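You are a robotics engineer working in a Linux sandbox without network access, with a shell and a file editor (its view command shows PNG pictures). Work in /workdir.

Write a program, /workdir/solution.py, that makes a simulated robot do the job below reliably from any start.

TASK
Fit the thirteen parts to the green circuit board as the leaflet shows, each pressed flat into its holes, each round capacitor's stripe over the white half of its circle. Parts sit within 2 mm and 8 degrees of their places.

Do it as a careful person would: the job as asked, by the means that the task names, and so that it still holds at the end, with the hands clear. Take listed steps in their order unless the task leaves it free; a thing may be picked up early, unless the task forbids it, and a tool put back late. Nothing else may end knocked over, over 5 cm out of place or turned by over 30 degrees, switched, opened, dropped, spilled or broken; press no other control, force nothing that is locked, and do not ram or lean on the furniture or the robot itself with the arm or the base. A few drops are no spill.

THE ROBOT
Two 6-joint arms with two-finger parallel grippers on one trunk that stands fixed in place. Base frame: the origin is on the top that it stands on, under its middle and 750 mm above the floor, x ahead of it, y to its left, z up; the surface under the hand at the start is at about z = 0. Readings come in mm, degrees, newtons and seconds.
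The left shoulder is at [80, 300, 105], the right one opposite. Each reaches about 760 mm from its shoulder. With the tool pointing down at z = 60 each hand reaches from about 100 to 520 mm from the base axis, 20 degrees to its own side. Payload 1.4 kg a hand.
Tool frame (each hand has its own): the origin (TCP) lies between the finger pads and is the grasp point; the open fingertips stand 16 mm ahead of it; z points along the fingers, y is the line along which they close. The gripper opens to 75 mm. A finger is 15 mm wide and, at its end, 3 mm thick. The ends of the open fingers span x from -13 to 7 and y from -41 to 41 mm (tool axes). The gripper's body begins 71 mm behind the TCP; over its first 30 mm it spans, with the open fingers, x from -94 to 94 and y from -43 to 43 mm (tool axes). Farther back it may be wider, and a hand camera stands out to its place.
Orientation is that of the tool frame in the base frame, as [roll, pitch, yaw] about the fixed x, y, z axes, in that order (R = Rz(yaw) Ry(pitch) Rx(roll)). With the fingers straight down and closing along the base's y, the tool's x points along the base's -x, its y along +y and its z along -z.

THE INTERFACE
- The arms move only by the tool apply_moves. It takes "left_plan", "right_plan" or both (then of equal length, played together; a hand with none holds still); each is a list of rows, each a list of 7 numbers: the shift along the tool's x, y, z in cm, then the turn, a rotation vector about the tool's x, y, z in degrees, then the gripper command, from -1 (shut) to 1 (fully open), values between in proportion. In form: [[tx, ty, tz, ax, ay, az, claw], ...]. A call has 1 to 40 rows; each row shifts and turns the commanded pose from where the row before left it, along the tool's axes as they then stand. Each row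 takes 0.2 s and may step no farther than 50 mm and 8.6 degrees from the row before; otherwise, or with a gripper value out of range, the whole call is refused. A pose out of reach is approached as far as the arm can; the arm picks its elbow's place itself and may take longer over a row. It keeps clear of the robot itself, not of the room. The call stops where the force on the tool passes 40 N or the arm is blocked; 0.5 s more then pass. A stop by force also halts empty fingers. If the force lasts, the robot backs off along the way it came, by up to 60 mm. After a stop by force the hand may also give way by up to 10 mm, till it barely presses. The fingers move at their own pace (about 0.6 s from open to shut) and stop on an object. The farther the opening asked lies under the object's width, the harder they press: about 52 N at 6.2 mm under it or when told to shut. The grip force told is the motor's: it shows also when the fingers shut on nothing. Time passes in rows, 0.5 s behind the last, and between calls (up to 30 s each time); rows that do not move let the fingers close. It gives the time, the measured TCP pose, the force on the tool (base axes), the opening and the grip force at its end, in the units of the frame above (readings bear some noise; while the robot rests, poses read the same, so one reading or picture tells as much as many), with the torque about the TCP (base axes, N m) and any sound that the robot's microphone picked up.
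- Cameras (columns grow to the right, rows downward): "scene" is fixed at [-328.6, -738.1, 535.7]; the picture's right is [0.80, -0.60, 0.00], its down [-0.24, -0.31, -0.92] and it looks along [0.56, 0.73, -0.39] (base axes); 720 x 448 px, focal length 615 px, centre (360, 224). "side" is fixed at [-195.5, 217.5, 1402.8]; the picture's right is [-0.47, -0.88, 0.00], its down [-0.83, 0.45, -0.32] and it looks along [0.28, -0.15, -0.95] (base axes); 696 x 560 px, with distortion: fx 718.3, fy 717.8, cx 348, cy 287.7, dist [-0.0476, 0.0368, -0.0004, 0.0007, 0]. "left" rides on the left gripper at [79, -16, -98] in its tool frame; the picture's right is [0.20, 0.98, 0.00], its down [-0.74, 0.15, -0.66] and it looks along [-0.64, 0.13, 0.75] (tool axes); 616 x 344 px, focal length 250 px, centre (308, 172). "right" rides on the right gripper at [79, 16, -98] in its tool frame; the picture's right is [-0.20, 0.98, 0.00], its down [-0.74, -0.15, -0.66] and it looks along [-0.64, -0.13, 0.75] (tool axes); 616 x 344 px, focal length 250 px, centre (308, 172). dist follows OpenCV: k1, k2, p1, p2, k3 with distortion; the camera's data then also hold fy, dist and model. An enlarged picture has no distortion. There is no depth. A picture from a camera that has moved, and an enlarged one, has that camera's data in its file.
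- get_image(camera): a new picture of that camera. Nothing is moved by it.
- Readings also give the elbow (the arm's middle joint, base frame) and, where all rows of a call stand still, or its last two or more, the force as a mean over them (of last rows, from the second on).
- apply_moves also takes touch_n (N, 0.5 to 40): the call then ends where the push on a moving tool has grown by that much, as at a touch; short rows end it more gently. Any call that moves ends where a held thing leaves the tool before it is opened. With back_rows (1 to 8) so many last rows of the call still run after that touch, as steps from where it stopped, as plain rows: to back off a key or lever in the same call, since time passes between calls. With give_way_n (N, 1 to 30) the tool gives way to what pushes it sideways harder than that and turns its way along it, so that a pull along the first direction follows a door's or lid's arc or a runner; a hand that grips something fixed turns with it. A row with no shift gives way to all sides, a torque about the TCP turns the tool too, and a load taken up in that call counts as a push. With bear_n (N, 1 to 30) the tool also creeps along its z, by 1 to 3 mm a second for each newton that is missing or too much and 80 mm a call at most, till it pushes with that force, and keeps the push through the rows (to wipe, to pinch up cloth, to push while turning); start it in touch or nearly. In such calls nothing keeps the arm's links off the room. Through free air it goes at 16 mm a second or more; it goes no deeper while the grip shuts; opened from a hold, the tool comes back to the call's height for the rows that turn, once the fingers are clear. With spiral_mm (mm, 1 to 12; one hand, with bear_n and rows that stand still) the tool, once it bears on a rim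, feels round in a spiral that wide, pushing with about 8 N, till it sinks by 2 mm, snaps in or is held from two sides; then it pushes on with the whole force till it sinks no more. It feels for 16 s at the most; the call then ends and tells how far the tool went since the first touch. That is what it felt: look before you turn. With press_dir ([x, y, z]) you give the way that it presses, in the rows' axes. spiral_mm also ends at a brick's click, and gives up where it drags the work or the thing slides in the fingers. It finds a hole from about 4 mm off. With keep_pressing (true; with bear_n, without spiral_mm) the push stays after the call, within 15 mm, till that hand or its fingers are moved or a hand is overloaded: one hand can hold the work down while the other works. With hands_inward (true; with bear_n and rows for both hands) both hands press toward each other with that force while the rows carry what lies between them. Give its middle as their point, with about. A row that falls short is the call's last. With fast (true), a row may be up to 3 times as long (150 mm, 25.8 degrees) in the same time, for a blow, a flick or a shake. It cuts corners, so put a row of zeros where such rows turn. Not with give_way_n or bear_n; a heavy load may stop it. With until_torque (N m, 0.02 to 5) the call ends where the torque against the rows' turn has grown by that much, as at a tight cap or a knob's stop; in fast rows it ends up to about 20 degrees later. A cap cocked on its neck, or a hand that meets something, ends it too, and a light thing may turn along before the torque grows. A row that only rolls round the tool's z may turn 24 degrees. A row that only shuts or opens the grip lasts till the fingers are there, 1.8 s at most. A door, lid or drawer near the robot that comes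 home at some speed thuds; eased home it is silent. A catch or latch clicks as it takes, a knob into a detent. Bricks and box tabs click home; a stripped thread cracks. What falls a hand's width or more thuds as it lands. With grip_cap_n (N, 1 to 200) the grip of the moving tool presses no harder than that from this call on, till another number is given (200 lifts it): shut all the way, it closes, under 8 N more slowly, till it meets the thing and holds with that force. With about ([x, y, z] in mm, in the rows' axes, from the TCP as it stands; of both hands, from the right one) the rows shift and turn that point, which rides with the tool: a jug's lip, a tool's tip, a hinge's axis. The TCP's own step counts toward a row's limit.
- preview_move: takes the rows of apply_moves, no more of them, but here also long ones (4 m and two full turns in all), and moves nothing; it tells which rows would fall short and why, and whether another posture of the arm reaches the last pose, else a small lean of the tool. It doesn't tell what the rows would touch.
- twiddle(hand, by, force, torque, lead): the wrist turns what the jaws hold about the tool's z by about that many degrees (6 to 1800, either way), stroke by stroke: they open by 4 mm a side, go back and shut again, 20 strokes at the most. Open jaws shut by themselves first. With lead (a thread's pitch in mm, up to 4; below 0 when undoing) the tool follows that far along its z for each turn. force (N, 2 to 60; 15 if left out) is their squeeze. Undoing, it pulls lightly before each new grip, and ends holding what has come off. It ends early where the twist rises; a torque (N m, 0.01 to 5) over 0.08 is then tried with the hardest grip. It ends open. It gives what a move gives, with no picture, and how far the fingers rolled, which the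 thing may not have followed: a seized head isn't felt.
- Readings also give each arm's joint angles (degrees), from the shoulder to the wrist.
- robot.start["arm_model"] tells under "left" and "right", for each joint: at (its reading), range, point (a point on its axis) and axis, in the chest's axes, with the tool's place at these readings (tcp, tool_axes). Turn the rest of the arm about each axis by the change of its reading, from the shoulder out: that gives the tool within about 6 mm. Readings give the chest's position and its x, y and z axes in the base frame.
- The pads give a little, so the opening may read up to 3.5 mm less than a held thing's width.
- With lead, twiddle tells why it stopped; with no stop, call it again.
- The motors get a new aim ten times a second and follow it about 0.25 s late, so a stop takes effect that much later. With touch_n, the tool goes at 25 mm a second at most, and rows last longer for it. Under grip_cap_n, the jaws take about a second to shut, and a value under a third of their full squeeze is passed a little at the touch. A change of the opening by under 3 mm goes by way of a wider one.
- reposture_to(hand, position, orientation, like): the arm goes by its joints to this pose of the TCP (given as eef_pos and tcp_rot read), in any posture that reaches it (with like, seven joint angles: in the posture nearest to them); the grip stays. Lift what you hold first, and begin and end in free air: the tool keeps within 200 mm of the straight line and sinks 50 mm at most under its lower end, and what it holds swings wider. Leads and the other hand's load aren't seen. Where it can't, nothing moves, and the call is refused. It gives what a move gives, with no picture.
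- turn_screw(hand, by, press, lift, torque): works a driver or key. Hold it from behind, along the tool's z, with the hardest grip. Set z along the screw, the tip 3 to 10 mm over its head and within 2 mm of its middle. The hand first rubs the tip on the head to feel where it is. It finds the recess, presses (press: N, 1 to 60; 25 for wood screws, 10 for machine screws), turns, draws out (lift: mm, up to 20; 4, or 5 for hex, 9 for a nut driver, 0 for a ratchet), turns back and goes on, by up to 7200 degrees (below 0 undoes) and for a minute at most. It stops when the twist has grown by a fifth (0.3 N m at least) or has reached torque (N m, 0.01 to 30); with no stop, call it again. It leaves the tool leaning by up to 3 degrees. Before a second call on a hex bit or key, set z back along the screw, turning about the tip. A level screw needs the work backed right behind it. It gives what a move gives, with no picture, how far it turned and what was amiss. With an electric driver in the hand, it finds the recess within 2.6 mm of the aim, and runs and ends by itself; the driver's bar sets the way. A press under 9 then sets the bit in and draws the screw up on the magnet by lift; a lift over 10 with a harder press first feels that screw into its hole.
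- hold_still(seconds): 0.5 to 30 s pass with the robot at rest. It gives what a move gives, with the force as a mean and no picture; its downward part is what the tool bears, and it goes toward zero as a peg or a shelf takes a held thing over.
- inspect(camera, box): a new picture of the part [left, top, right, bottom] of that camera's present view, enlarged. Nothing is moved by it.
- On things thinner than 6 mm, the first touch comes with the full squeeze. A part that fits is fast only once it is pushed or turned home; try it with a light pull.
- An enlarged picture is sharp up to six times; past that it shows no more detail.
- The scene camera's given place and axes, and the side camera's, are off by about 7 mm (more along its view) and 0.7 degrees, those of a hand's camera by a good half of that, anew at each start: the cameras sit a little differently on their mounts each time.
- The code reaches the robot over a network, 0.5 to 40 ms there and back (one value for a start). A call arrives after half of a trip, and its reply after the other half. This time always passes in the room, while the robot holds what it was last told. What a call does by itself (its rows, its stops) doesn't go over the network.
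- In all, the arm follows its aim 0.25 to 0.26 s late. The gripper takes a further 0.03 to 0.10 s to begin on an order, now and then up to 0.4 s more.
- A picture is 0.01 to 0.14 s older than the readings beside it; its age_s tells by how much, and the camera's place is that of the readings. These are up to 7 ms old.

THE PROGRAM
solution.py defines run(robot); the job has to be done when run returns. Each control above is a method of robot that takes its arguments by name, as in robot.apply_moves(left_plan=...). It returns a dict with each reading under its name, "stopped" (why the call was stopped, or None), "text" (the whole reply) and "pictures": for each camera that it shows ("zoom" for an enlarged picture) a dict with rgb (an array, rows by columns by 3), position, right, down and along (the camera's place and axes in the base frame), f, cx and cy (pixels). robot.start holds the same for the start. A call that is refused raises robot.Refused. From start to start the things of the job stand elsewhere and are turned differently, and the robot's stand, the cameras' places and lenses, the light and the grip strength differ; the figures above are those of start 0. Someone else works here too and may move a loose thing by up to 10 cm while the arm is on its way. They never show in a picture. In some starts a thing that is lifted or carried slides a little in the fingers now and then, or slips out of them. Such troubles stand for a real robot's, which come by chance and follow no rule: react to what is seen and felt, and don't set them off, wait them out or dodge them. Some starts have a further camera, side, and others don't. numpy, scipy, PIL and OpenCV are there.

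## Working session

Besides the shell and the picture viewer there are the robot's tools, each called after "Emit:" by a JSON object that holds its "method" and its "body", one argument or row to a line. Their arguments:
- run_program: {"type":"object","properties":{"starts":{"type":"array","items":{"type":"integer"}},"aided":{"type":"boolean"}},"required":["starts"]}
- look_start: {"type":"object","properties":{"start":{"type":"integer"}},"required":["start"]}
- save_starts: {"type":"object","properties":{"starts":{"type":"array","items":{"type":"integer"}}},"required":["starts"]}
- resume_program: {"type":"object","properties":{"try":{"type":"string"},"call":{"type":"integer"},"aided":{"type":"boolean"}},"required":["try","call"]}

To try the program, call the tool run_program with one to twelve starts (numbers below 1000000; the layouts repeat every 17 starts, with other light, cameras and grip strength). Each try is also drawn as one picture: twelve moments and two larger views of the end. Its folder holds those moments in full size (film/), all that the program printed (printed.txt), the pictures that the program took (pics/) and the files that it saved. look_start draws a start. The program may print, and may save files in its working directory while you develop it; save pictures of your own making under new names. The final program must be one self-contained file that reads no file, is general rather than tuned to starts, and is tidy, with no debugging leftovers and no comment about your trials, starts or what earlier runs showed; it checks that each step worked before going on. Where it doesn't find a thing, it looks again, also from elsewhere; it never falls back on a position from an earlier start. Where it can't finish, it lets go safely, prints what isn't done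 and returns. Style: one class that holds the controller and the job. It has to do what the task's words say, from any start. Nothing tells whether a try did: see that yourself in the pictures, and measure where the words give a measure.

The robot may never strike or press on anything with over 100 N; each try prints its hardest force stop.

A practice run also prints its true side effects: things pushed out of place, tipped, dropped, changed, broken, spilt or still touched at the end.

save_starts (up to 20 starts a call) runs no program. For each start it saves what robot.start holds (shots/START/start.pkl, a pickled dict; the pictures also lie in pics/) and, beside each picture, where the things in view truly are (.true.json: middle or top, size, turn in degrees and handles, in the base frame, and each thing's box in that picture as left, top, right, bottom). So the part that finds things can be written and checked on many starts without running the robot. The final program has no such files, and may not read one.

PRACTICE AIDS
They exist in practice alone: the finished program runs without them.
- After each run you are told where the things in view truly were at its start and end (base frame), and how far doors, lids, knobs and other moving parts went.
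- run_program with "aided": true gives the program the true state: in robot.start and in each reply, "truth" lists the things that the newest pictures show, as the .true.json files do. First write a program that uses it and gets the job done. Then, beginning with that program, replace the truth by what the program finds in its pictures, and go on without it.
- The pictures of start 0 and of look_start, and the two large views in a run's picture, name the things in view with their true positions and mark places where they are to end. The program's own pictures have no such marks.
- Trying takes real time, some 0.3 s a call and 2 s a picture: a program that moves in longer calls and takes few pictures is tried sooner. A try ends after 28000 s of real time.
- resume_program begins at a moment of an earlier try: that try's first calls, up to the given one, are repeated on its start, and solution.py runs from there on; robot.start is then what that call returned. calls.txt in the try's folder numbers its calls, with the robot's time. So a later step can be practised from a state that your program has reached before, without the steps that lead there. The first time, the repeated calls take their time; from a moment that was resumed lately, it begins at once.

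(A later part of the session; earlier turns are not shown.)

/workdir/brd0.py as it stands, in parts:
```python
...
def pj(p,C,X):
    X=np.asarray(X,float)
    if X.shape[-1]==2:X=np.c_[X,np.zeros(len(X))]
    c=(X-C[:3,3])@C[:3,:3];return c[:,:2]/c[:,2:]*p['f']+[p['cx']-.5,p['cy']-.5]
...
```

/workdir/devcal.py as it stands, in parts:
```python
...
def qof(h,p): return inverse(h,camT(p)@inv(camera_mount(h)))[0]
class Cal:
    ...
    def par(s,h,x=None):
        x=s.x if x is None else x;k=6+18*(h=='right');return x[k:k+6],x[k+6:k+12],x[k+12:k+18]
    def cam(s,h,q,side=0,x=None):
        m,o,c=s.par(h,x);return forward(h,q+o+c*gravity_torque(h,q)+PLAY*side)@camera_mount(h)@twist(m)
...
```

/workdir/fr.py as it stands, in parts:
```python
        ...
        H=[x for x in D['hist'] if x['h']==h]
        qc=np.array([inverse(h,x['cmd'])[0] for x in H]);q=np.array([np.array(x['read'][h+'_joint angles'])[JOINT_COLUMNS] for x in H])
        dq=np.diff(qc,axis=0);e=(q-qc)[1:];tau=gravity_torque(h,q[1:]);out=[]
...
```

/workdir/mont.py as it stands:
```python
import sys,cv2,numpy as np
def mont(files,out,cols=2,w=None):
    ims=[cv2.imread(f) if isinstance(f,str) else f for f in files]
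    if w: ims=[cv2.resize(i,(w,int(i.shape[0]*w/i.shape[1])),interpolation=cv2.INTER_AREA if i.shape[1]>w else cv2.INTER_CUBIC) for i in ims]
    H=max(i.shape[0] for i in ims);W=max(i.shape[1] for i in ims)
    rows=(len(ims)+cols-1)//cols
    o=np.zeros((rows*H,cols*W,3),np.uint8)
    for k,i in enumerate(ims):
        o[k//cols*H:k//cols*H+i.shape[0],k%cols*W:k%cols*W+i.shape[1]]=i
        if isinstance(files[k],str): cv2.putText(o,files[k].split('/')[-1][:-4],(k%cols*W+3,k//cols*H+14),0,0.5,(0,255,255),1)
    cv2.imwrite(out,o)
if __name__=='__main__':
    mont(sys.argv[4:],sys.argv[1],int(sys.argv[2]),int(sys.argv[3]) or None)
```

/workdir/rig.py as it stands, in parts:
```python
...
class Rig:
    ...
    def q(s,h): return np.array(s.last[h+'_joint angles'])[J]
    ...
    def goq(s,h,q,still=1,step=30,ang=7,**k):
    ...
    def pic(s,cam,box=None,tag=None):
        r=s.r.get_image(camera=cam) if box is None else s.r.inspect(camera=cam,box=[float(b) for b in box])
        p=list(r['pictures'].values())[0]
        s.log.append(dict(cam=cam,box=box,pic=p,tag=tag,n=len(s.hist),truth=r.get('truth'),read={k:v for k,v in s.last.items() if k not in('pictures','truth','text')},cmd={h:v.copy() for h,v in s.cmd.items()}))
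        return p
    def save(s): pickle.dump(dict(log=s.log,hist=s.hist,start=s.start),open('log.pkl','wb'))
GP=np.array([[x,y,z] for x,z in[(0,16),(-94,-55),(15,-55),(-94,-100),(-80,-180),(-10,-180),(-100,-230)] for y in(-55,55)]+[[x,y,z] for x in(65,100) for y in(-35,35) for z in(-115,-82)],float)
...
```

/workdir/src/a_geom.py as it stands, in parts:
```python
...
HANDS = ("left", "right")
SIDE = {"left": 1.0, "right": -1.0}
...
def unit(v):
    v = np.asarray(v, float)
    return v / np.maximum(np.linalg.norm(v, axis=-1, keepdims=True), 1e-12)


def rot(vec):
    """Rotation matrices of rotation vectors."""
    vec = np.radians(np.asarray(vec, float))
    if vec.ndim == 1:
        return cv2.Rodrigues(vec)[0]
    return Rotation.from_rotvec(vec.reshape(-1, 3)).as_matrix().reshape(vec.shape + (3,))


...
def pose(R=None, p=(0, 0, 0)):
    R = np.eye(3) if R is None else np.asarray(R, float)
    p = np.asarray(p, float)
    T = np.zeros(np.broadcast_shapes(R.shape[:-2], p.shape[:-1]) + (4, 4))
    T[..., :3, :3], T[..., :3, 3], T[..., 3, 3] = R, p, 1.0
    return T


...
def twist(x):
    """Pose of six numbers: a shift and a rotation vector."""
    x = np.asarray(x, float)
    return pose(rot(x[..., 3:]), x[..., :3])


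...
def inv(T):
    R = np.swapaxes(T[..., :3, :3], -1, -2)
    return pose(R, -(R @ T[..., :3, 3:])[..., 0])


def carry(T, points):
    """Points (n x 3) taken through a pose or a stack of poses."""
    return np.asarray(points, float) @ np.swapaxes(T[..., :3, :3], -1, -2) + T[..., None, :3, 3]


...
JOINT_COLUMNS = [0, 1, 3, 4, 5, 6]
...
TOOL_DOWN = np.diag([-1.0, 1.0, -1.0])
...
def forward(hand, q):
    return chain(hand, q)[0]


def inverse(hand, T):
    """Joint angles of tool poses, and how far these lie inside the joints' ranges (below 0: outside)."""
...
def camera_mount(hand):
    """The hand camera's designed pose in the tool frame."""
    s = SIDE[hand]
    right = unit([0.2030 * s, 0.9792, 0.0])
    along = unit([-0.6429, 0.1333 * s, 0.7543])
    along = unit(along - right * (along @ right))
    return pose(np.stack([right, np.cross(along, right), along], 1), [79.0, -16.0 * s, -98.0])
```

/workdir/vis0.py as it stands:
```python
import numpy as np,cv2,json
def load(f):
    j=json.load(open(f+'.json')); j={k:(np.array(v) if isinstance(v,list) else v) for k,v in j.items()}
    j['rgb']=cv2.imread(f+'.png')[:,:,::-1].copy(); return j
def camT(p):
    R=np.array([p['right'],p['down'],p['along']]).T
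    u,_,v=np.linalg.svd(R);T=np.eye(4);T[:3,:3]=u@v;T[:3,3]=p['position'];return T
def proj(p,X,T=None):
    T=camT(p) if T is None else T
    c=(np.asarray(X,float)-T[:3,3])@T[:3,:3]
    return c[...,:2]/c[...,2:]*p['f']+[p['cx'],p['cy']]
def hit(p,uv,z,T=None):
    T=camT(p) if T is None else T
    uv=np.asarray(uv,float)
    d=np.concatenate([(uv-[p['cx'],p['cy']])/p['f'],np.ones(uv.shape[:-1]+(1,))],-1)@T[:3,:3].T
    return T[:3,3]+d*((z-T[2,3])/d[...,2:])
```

View /workdir/tmp/b.png

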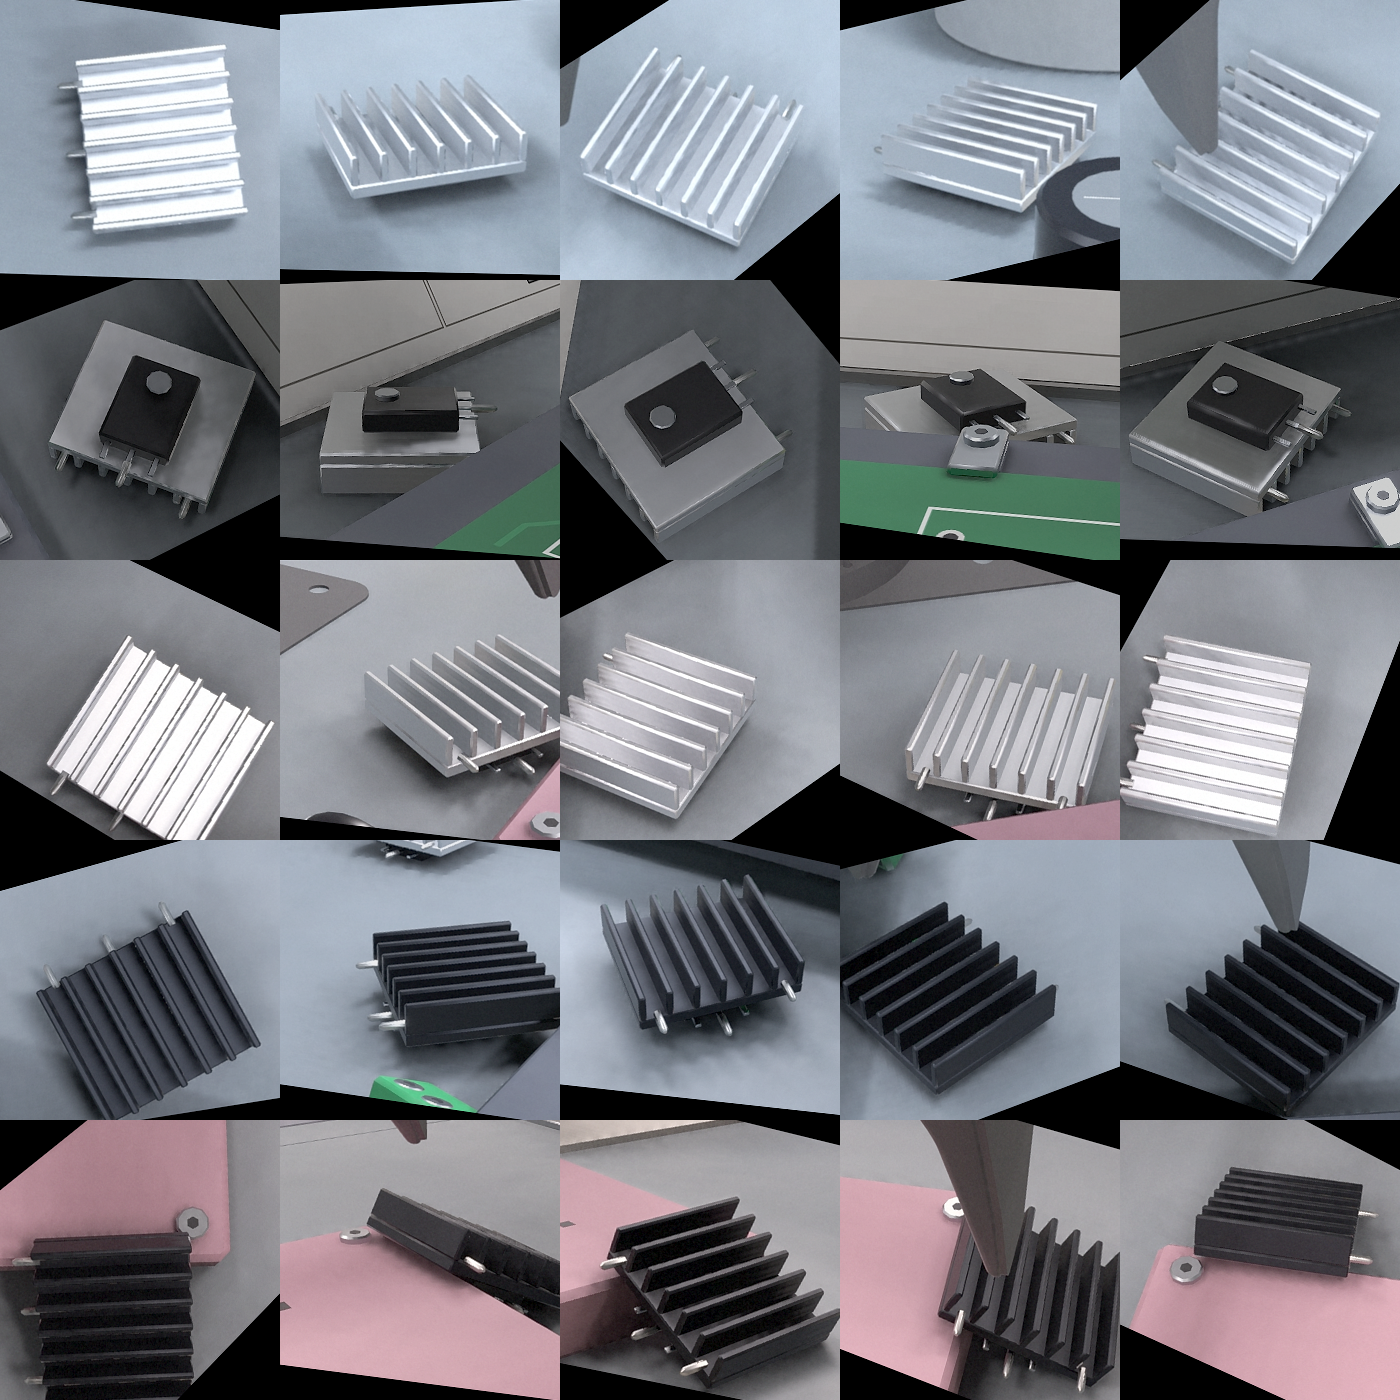

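View /workdir/tmp/c.png

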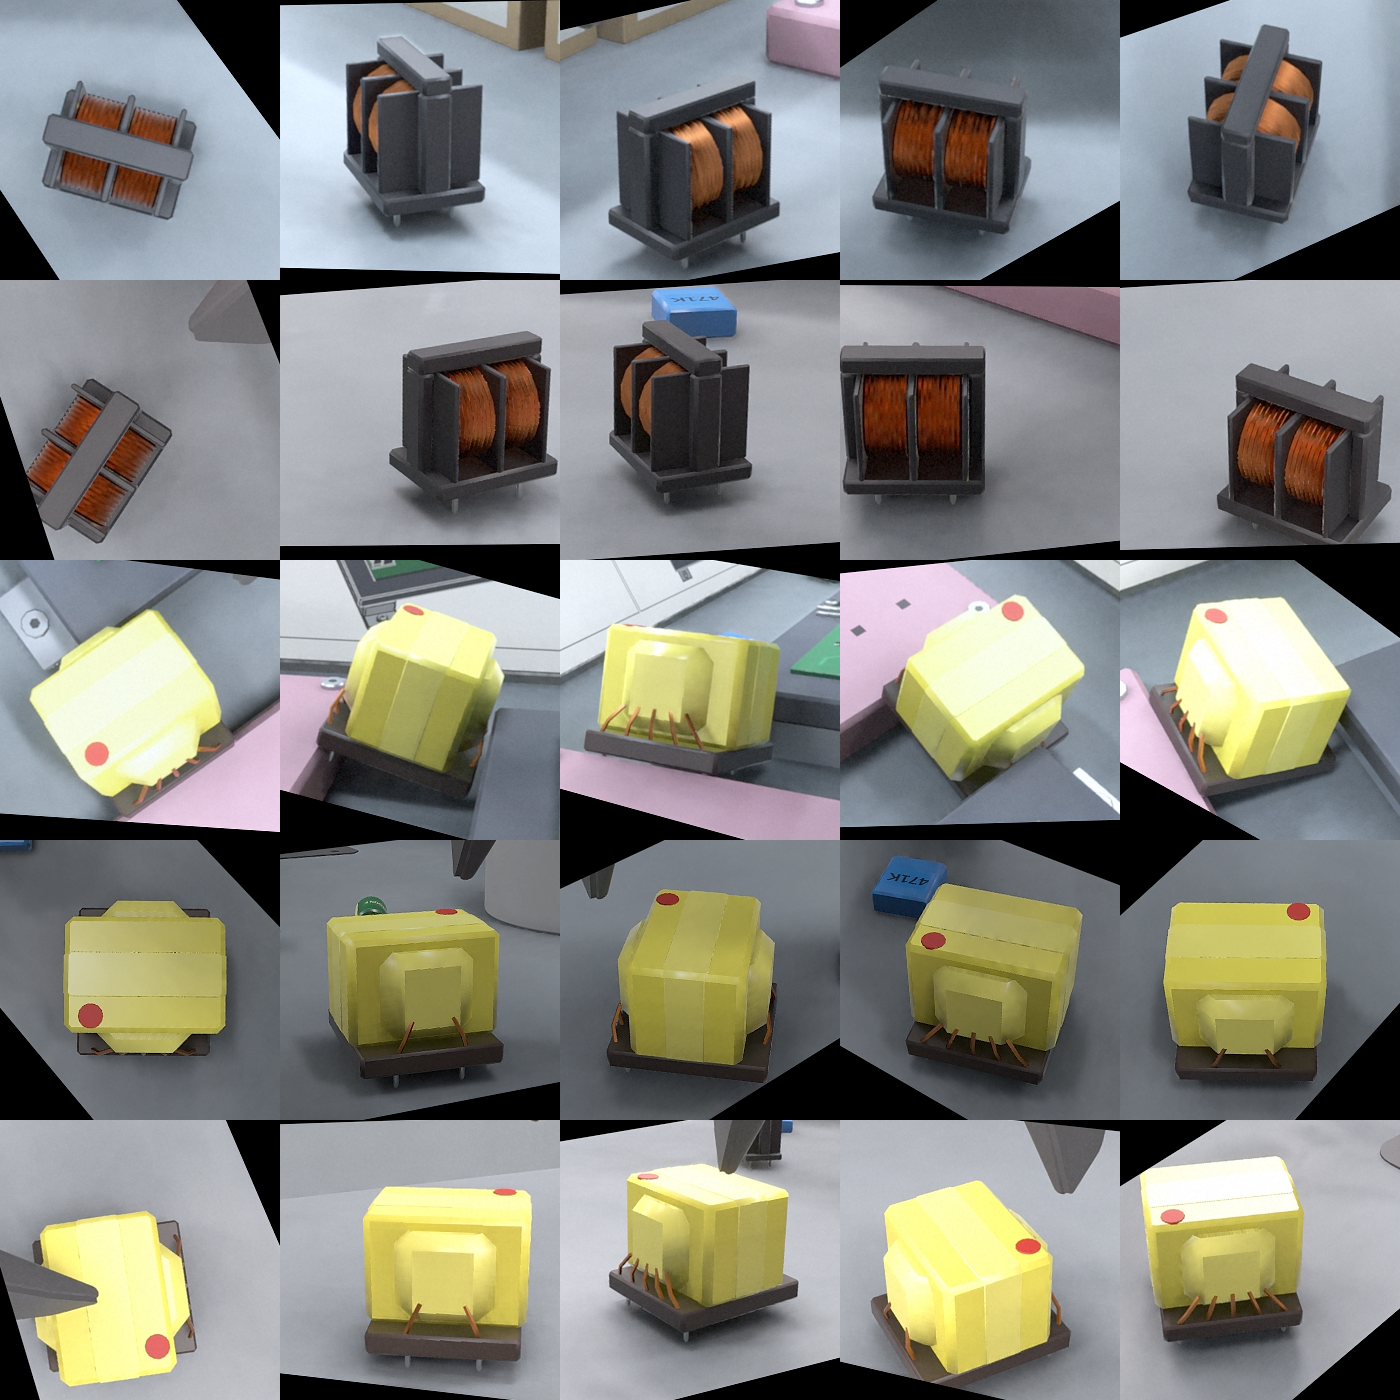

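View /workdir/tmp/a.png

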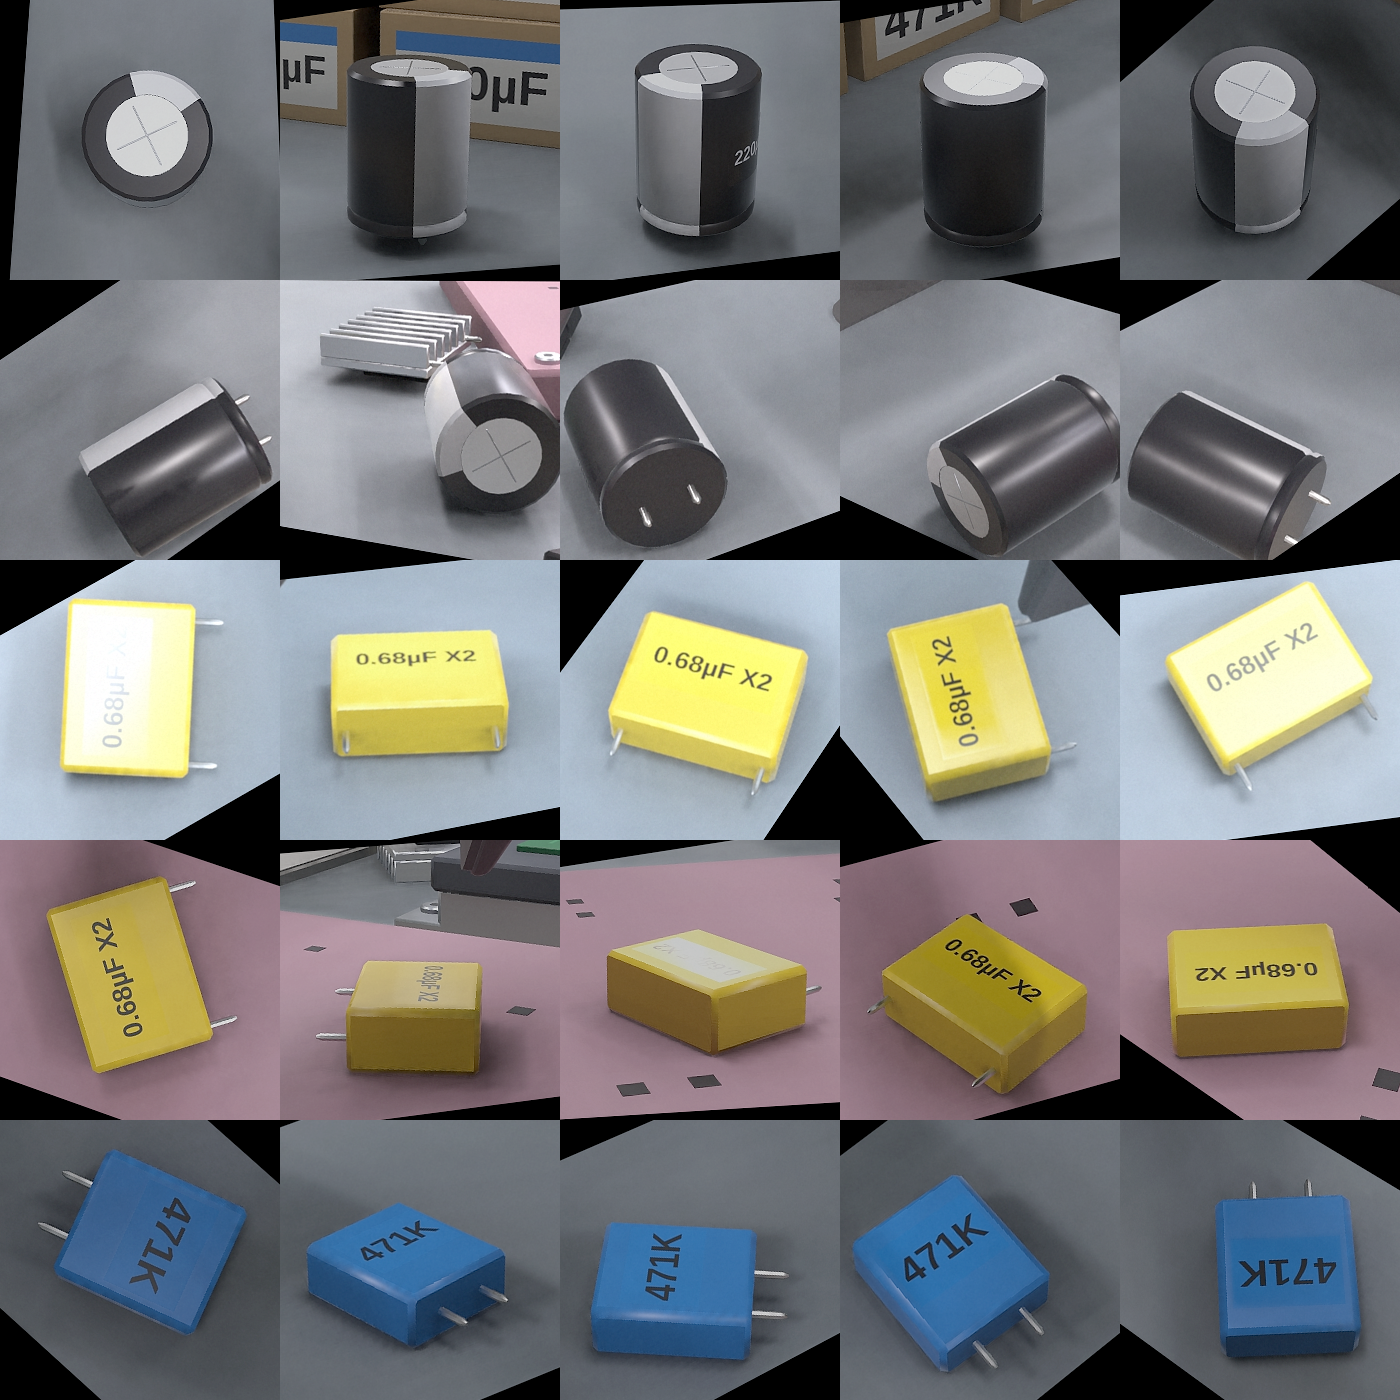

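```bash
cd /workdir && cat > solution.py <<'E'
import sys; sys.path.insert(0,'/workdir')
from rig import Rig,GP
from devcal import *
def clear(h,T):
    P=carry(T,GP);return (P[...,2].min(-1)>60)&(P[...,0].max(-1)<380)&(np.hypot(P[...,0],P[...,1]).min(-1)>110)&(np.hypot(P[...,0]-60,np.abs(P[...,1])-300).min(-1)>120)
def find(n,tgt,d,seed):
    rng=np.random.default_rng(seed);N=150000
    qa=rng.uniform([-20,-20,80,-40,30,-110],[50,40,150,85,150,110],(N,6));TA=forward('right',qa);k=clear('right',TA)&(TA[:,1,3]>-200)&(TA[:,1,3]<-20)&(TA[:,2,3]<200);qa,TA=np.tile(qa[k],(8,1)),np.tile(TA[k],(8,1,1));N=len(qa)
    v=TA[:,:3,:3]@unit(n);r=unit(np.cross(v,rng.normal(size=(N,3))));R=np.stack([r,np.cross(-v,r),-v],-1)@rot(np.c_[rng.uniform(-20,-12,N),rng.uniform(-15,15,N),np.zeros(N)])
    TB=pose(R,carry(TA,[tgt])[:,0]+v*d)@inv(camera_mount('left'));qb,room=inverse('left',TB);k=np.where((room>5)&clear('left',TB))[0]
    k=[i for i in k[:3000] if carry(TB[i],GP)[:,1].min()-carry(TA[i],GP)[:,1].max()>15]
    if not k:return None
    i=k[np.argmax(v[k,2]+room[k]/100)];return qa[i],qb[i]
def run(robot):
    c=Rig(robot);home={h:inverse(h,pose(TOOL_DOWN,[280,300*SIDE[h],140]))[0] for h in HANDS}
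    for h in HANDS:c.goq(h,home[h],quiet=True)
    for h in HANDS:
        for g in(1,.5,0,-.5,-.8,-1):
            c.g[h]=g;c.goq(h,home[h],still=5,quiet=True);c.pic(h,tag=('own',g));c.pic(h,[308-110,172-50,308+110,172+73],tag=('ownz',g))
    tgt=np.array([-20,0,-35.])
    for i,n in enumerate(([0,1,0],[0,-1,0],[1,0,0.],[-1,0,0],[0,0,1],[.6,.6,.5],[-.6,-.6,.5])):
        r=find(np.array(n,float),tgt,250,i)
        if r is None: print('no',n);continue
        c.goq('right',r[0],quiet=True,still=0);c.goq('left',r[1],quiet=True)
        for g in(-1,0.):
            c.g['right']=g;c.goq('right',r[0],quiet=True,still=4);TA=forward('right',c.q('right'))
            p=c.pic('left',tag=('por',g,i));u,v=brd0.pj(p,camT(p),carry(TA,[tgt]))[0];v=max(v,76);u=np.clip(u,135,481)
            c.pic('left',[u-135,v-75,u+135,v+75],tag=('porz',g,i))
            u,v=brd0.pj(p,camT(p),carry(TA,[[0,0,-3]]))[0];v=max(v,36);c.pic('left',[u-62,v-35,u+62,v+35],tag=('porzz',g,i))
        c.goq('left',home['left'],quiet=True,still=0)
    c.save()
if __name__=='__main__':
    for i,n in enumerate(([0,1,0],[0,-1,0],[1,0,0.],[-1,0,0],[0,0,1],[.6,.6,.5],[-.6,-.6,.5])):print(find(np.array(n,float),np.array([-20,0,-35.]),250,i))
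E
time python3 solution.py
```

```text
(array([ 38.09,  10.78, 110.48,  71.13,  33.86,  18.47]), array([ 22.37, -20.46, 134.2 ,  51.26,  20.25,  96.43]))
(array([ 42.2 , -15.57, 118.75,  79.92,  42.14, -99.54]), array([ 39.46, -29.09, 153.57, -25.49,  25.47, -91.19]))
(array([ 27.01,   8.37, 120.84,  63.55,  31.1 , 106.29]), array([ 21.81,   1.06, 116.82,  68.91,  20.98,  89.35]))
(array([ 47.45,  -7.87, 119.16,  46.32,  42.45, -47.77]), array([ 21.11, -28.17, 130.01,  41.39,  30.15,  90.88]))
(array([ 24.84, -11.21, 145.78, -21.78,  30.84,  65.73]), array([ 18.07, -16.05, 131.84,   9.02,  21.9 , -35.66]))
(array([ 28.18, -13.55, 135.75,  15.52,  32.48,  81.99]), array([ 18.42, -19.12, 130.33,  13.83,  24.01,  84.52]))
(array([ 28.57, -11.52, 116.16,  74.22,  37.43, -97.06]), array([ 57.37, -22.7 , 109.64,  39.77,  69.78, -48.92]))
real	0m2.111s
user	0m2.012s
sys	0m0.276s
```

Emit:
{"method": "run_program", "body": {
  "starts": [2],
  "aided": true
}}

```text
start 2: the program ran to its end; ended at 146 s after 115 calls; force stops 0; side effects: none; picture: runs/010_start2/film.png
truly, at the start (base frame, mm): black mains inlet middle [175.0, 190.0, 8.0], turned -130.0 degrees; yellow film capacitor middle [149.0, 37.0, 5.0], turned -178.0 degrees; blue varistor middle [339.0, 540.0, 4.0], turned -155.0 degrees; mains choke middle [241.0, 522.0, 14.0], turned 36.0 degrees; large black capacitor middle [167.0, 263.0, 13.0], turned -2.0 degrees; silver heat sink middle [157.0, 340.0, 7.0], turned -118.0 degrees; yellow transformer middle [70.0, 483.0, 17.0], turned -121.0 degrees; black heat sink middle [342.0, -208.0, 10.0], turned 92.0 degrees; green terminal block middle [355.0, -6.0, 6.0], turned 106.0 degrees; copper rod coil middle [188.0, 45.0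, 7.0], turned 98.0 degrees; small green capacitor middle [103.0, -79.0, 6.0], turned -171.0 degrees; small green capacitor middle [146.0, -210.0, 6.0], turned -84.0 degrees; small green capacitor middle [260.0, -274.0, 6.0], turned 175.0 degrees; yellow-label wall adapter middle [346.0, -354.0, 13.0], turned -94.0 degrees; leaflet middle [482.0, 157.0, 133.0], turned -90.0 degrees; yellow-ring barrel plug middle [352.0, -413.0, 6.0], turned -94.0 degrees
truly, at the end (base frame, mm): black mains inlet middle [175.0, 190.0, 8.0], turned -130.0 degrees; yellow film capacitor middle [149.0, 37.0, 5.0], turned -178.0 degrees; blue varistor middle [339.0, 540.0, 4.0], turned -155.0 degrees; mains choke middle [241.0, 522.0, 14.0], turned 36.0 degrees; large black capacitor middle [167.0, 263.0, 13.0], turned -2.0 degrees; silver heat sink middle [157.0, 340.0, 7.0], turned -118.0 degrees; yellow transformer middle [70.0, 483.0, 17.0], turned -121.0 degrees; black heat sink middle [342.0, -208.0, 10.0], turned 92.0 degrees; green terminal block middle [355.0, -6.0, 6.0], turned 106.0 degrees; copper rod coil middle [188.0, 45.0, 7.0], turned 98.0 degrees; small green capacitor middle [103.0, -79.0, 6.0], turned -171.0 degrees; small green capacitor middle [146.0, -210.0, 6.0], turned -84.0 degrees; small green capacitor middle [260.0, -274.0, 6.0], turned 175.0 degrees; small spares box middle [448.0, 435.0, 51.0], turned -90.0 degrees; leaflet middle [482.0, 157.0, 133.0], turned -90.0 degrees; small spares box middle [445.0, 435.0, 17.0], turned -92.0 degrees
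```

```bash
cd /workdir && python3 - <<'E'
from devcal import *
from mont import mont
D=pickle.load(open('runs/010_start2/log.pkl','rb'));L=D['log']
g=lambda im:(255*(im[:,:,::-1]/255.)**.6).astype(np.uint8)
mont([g(l['pic']['rgb']) for l in L if l['tag'][0] in('porz','porzz') and l['tag'][1]==0 and l['tag'][2]<5],'tmp/a.png',2)
mont([g(l['pic']['rgb']) for l in L if l['tag'][0] in('own','ownz') and l['cam']=='left' and l['tag'][1] in(1,0,-.5,-1)],'tmp/b.png',2)
print([(l['tag'],l['read'][l['cam']+'_gripper_width']) for l in L if l['tag'][0]=='own'])
E
```

```text
[(('own', 1), 74.9), (('own', 0.5), 56.2), (('own', 0), 38.2), (('own', -0.5), 19.1), (('own', -0.8), 7.9), (('own', -1), 0.0), (('own', 1), 74.9), (('own', 0.5), 56.2), (('own', 0), 38.2), (('own', -0.5), 19.1), (('own', -0.8), 7.9), (('own', -1), 0.0)]
```

View /workdir/tmp/a.png

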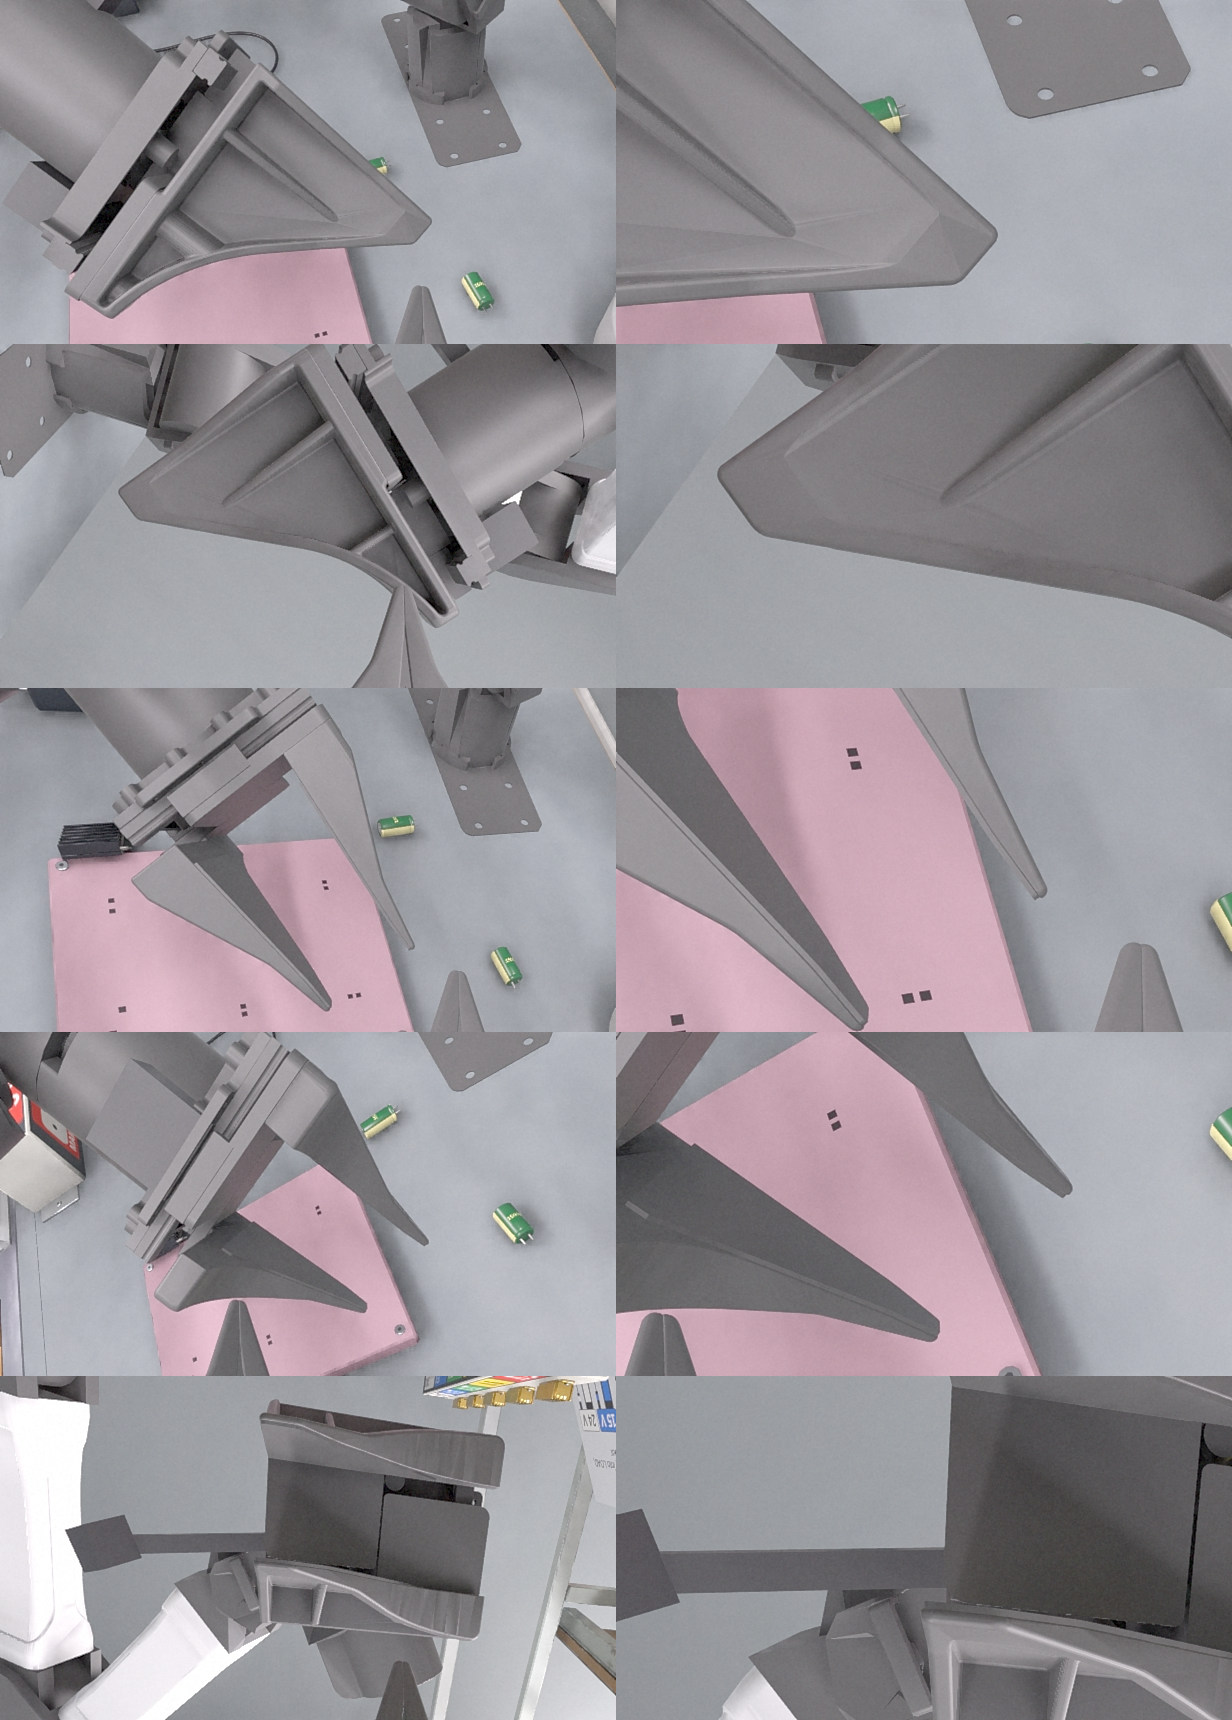

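View /workdir/tmp/b.png

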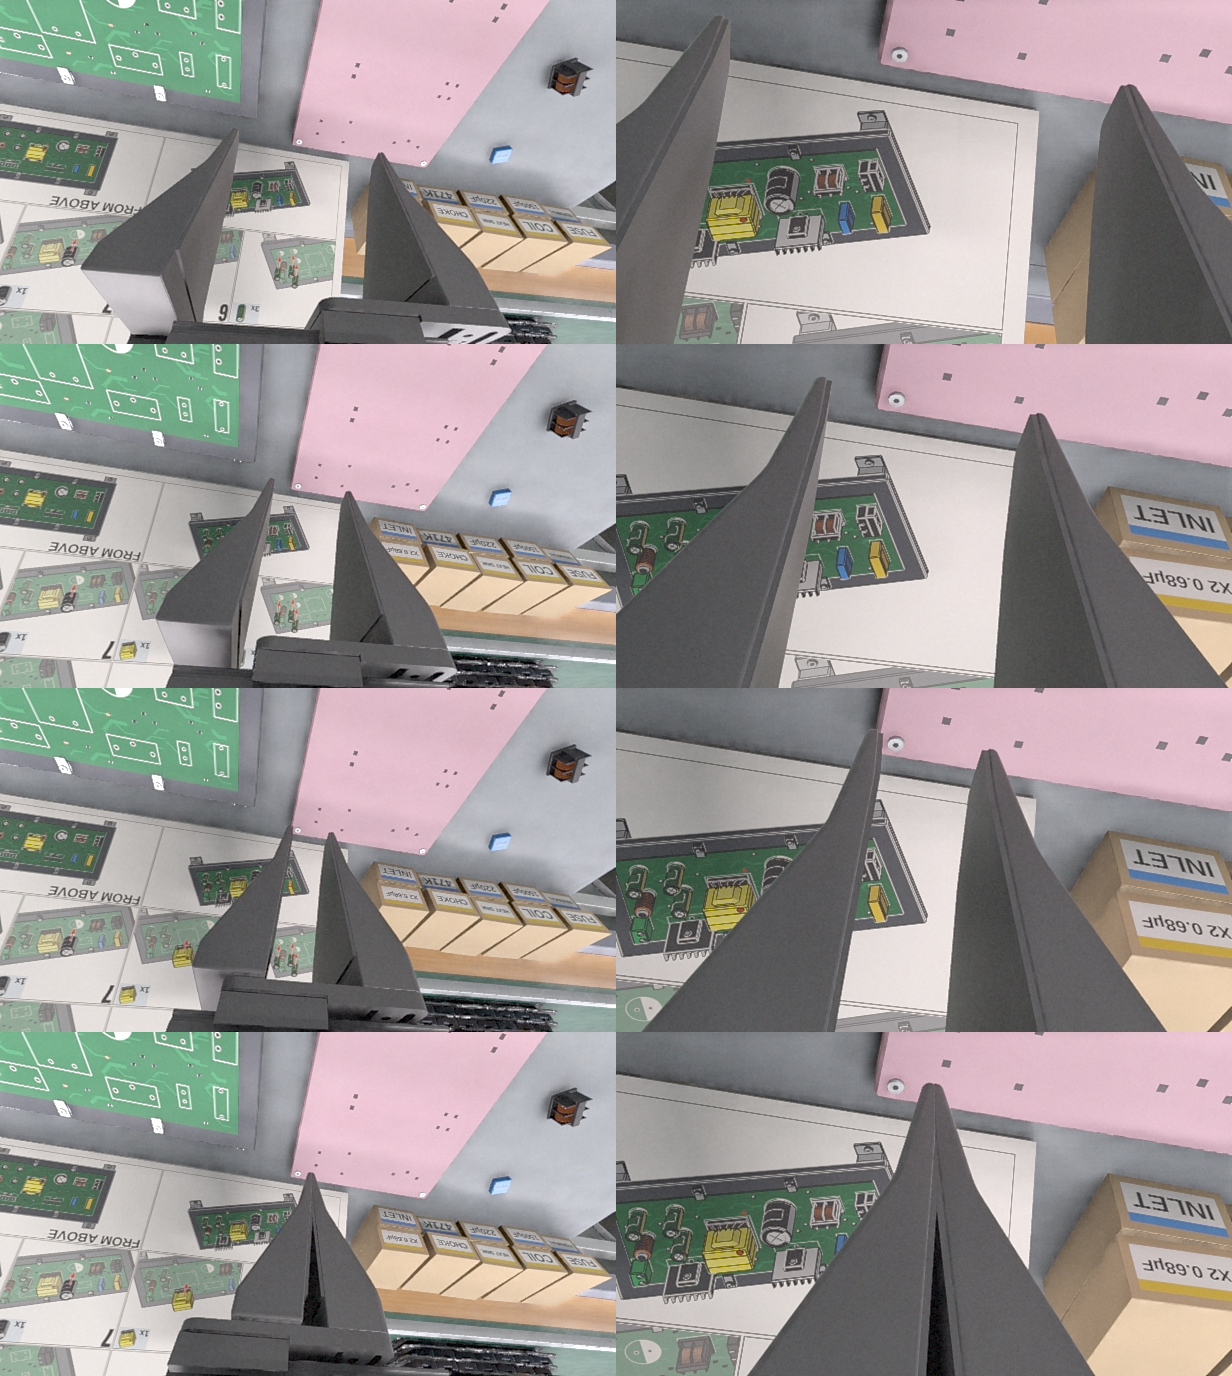

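```bash
cd /workdir && cat > por.py <<'E'
from devcal import *
from mont import mont
D=pickle.load(open('runs/010_start2/log.pkl','rb'));L=D['log']
x,B0,obs=pickle.load(open('runs/008_start2/log.pkl','rb'))['start']['cal'];cal=Cal(B0);cal.x=x
print(np.round(x[6:].reshape(6,6),2))
def rel(l):
    H=D['hist'][:l['n']];out={}
    for h in HANDS:
        q=np.array(l['read'][h+'_joint angles'])[JOINT_COLUMNS];qc=inverse(h,l['cmd'][h])[0]
        if h=='left':q=qof(h,l['pic'])
        out[h]=cal.cam(h,q,np.sign(q-qc))
    TA=out['right']@inv(camera_mount('right')@twist(cal.par('right')[0]))
    return inv(TA)@out['left']
def grid(l,o,a,b,ra,rb,S):
    C=rel(l);p=l['pic'];A,Bv=np.meshgrid(np.arange(ra[0],ra[1],1/S),np.arange(rb[0],rb[1],1/S))
    P=np.array(o)+A[...,None]*np.array(a)+Bv[...,None]*np.array(b);U=brd0.pj(p,C,P.reshape(-1,3)).reshape(A.shape+(2,)).astype(np.float32)
    im=(255*(cv2.remap(p['rgb'],U[...,0],U[...,1],cv2.INTER_CUBIC)[:,:,::-1]/255.)**.6).astype(np.uint8)
    for t in range(-200,200,10):
        cv2.line(im,(int((t-ra[0])*S),0),(int((t-ra[0])*S),2000),(0,0,255) if t==0 else (0,200,255),1);cv2.putText(im,str(t),(int((t-ra[0])*S)+2,12),0,.4,(255,0,0))
        cv2.line(im,(0,int((t-rb[0])*S)),(2000,int((t-rb[0])*S)),(0,0,255) if t==0 else (0,200,255),1);cv2.putText(im,str(t),(2,int((t-rb[0])*S)-2),0,.4,(255,0,0))
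    print(C[:3,3].round());return im
g=lambda *t:[l for l in L if l['tag']==t][0]
if __name__=='__main__':
  mont([grid(g('porz',-1,0),[0,0,0],[1,0,0],[0,0,1],(-110,30),(-115,25),5),grid(g('porz',-1,1),[0,0,0],[1,0,0],[0,0,1],(-110,30),(-115,25),5),
  grid(g('porz',0,2),[7,0,0],[0,1,0],[0,0,1],(-70,70),(-115,25),5),grid(g('porzz',-1,2),[5,0,0],[0,1,0],[0,0,1],(-35,35),(-45,25),10)],'tmp/a.png',2)
E
python3 por.py
```

```text
[[-1.26 -0.91  1.55 -0.11  0.11  0.18]
 [ 2.   -0.18  0.75 -4.06  1.07 -0.11]
 [ 0.    0.02 -0.06  0.28 -0.49  0.  ]
 [-2.03 -2.72 -0.92  0.12 -0.01  0.16]
 [-2.29  1.17 -0.51  1.91  0.13  1.15]
 [ 0.   -0.03  0.14 -0.09  0.42  0.01]]
[  6. 246. -26.]
[ -56. -240.  -35.]
[229. -29. -34.]
[229. -28. -34.]
```

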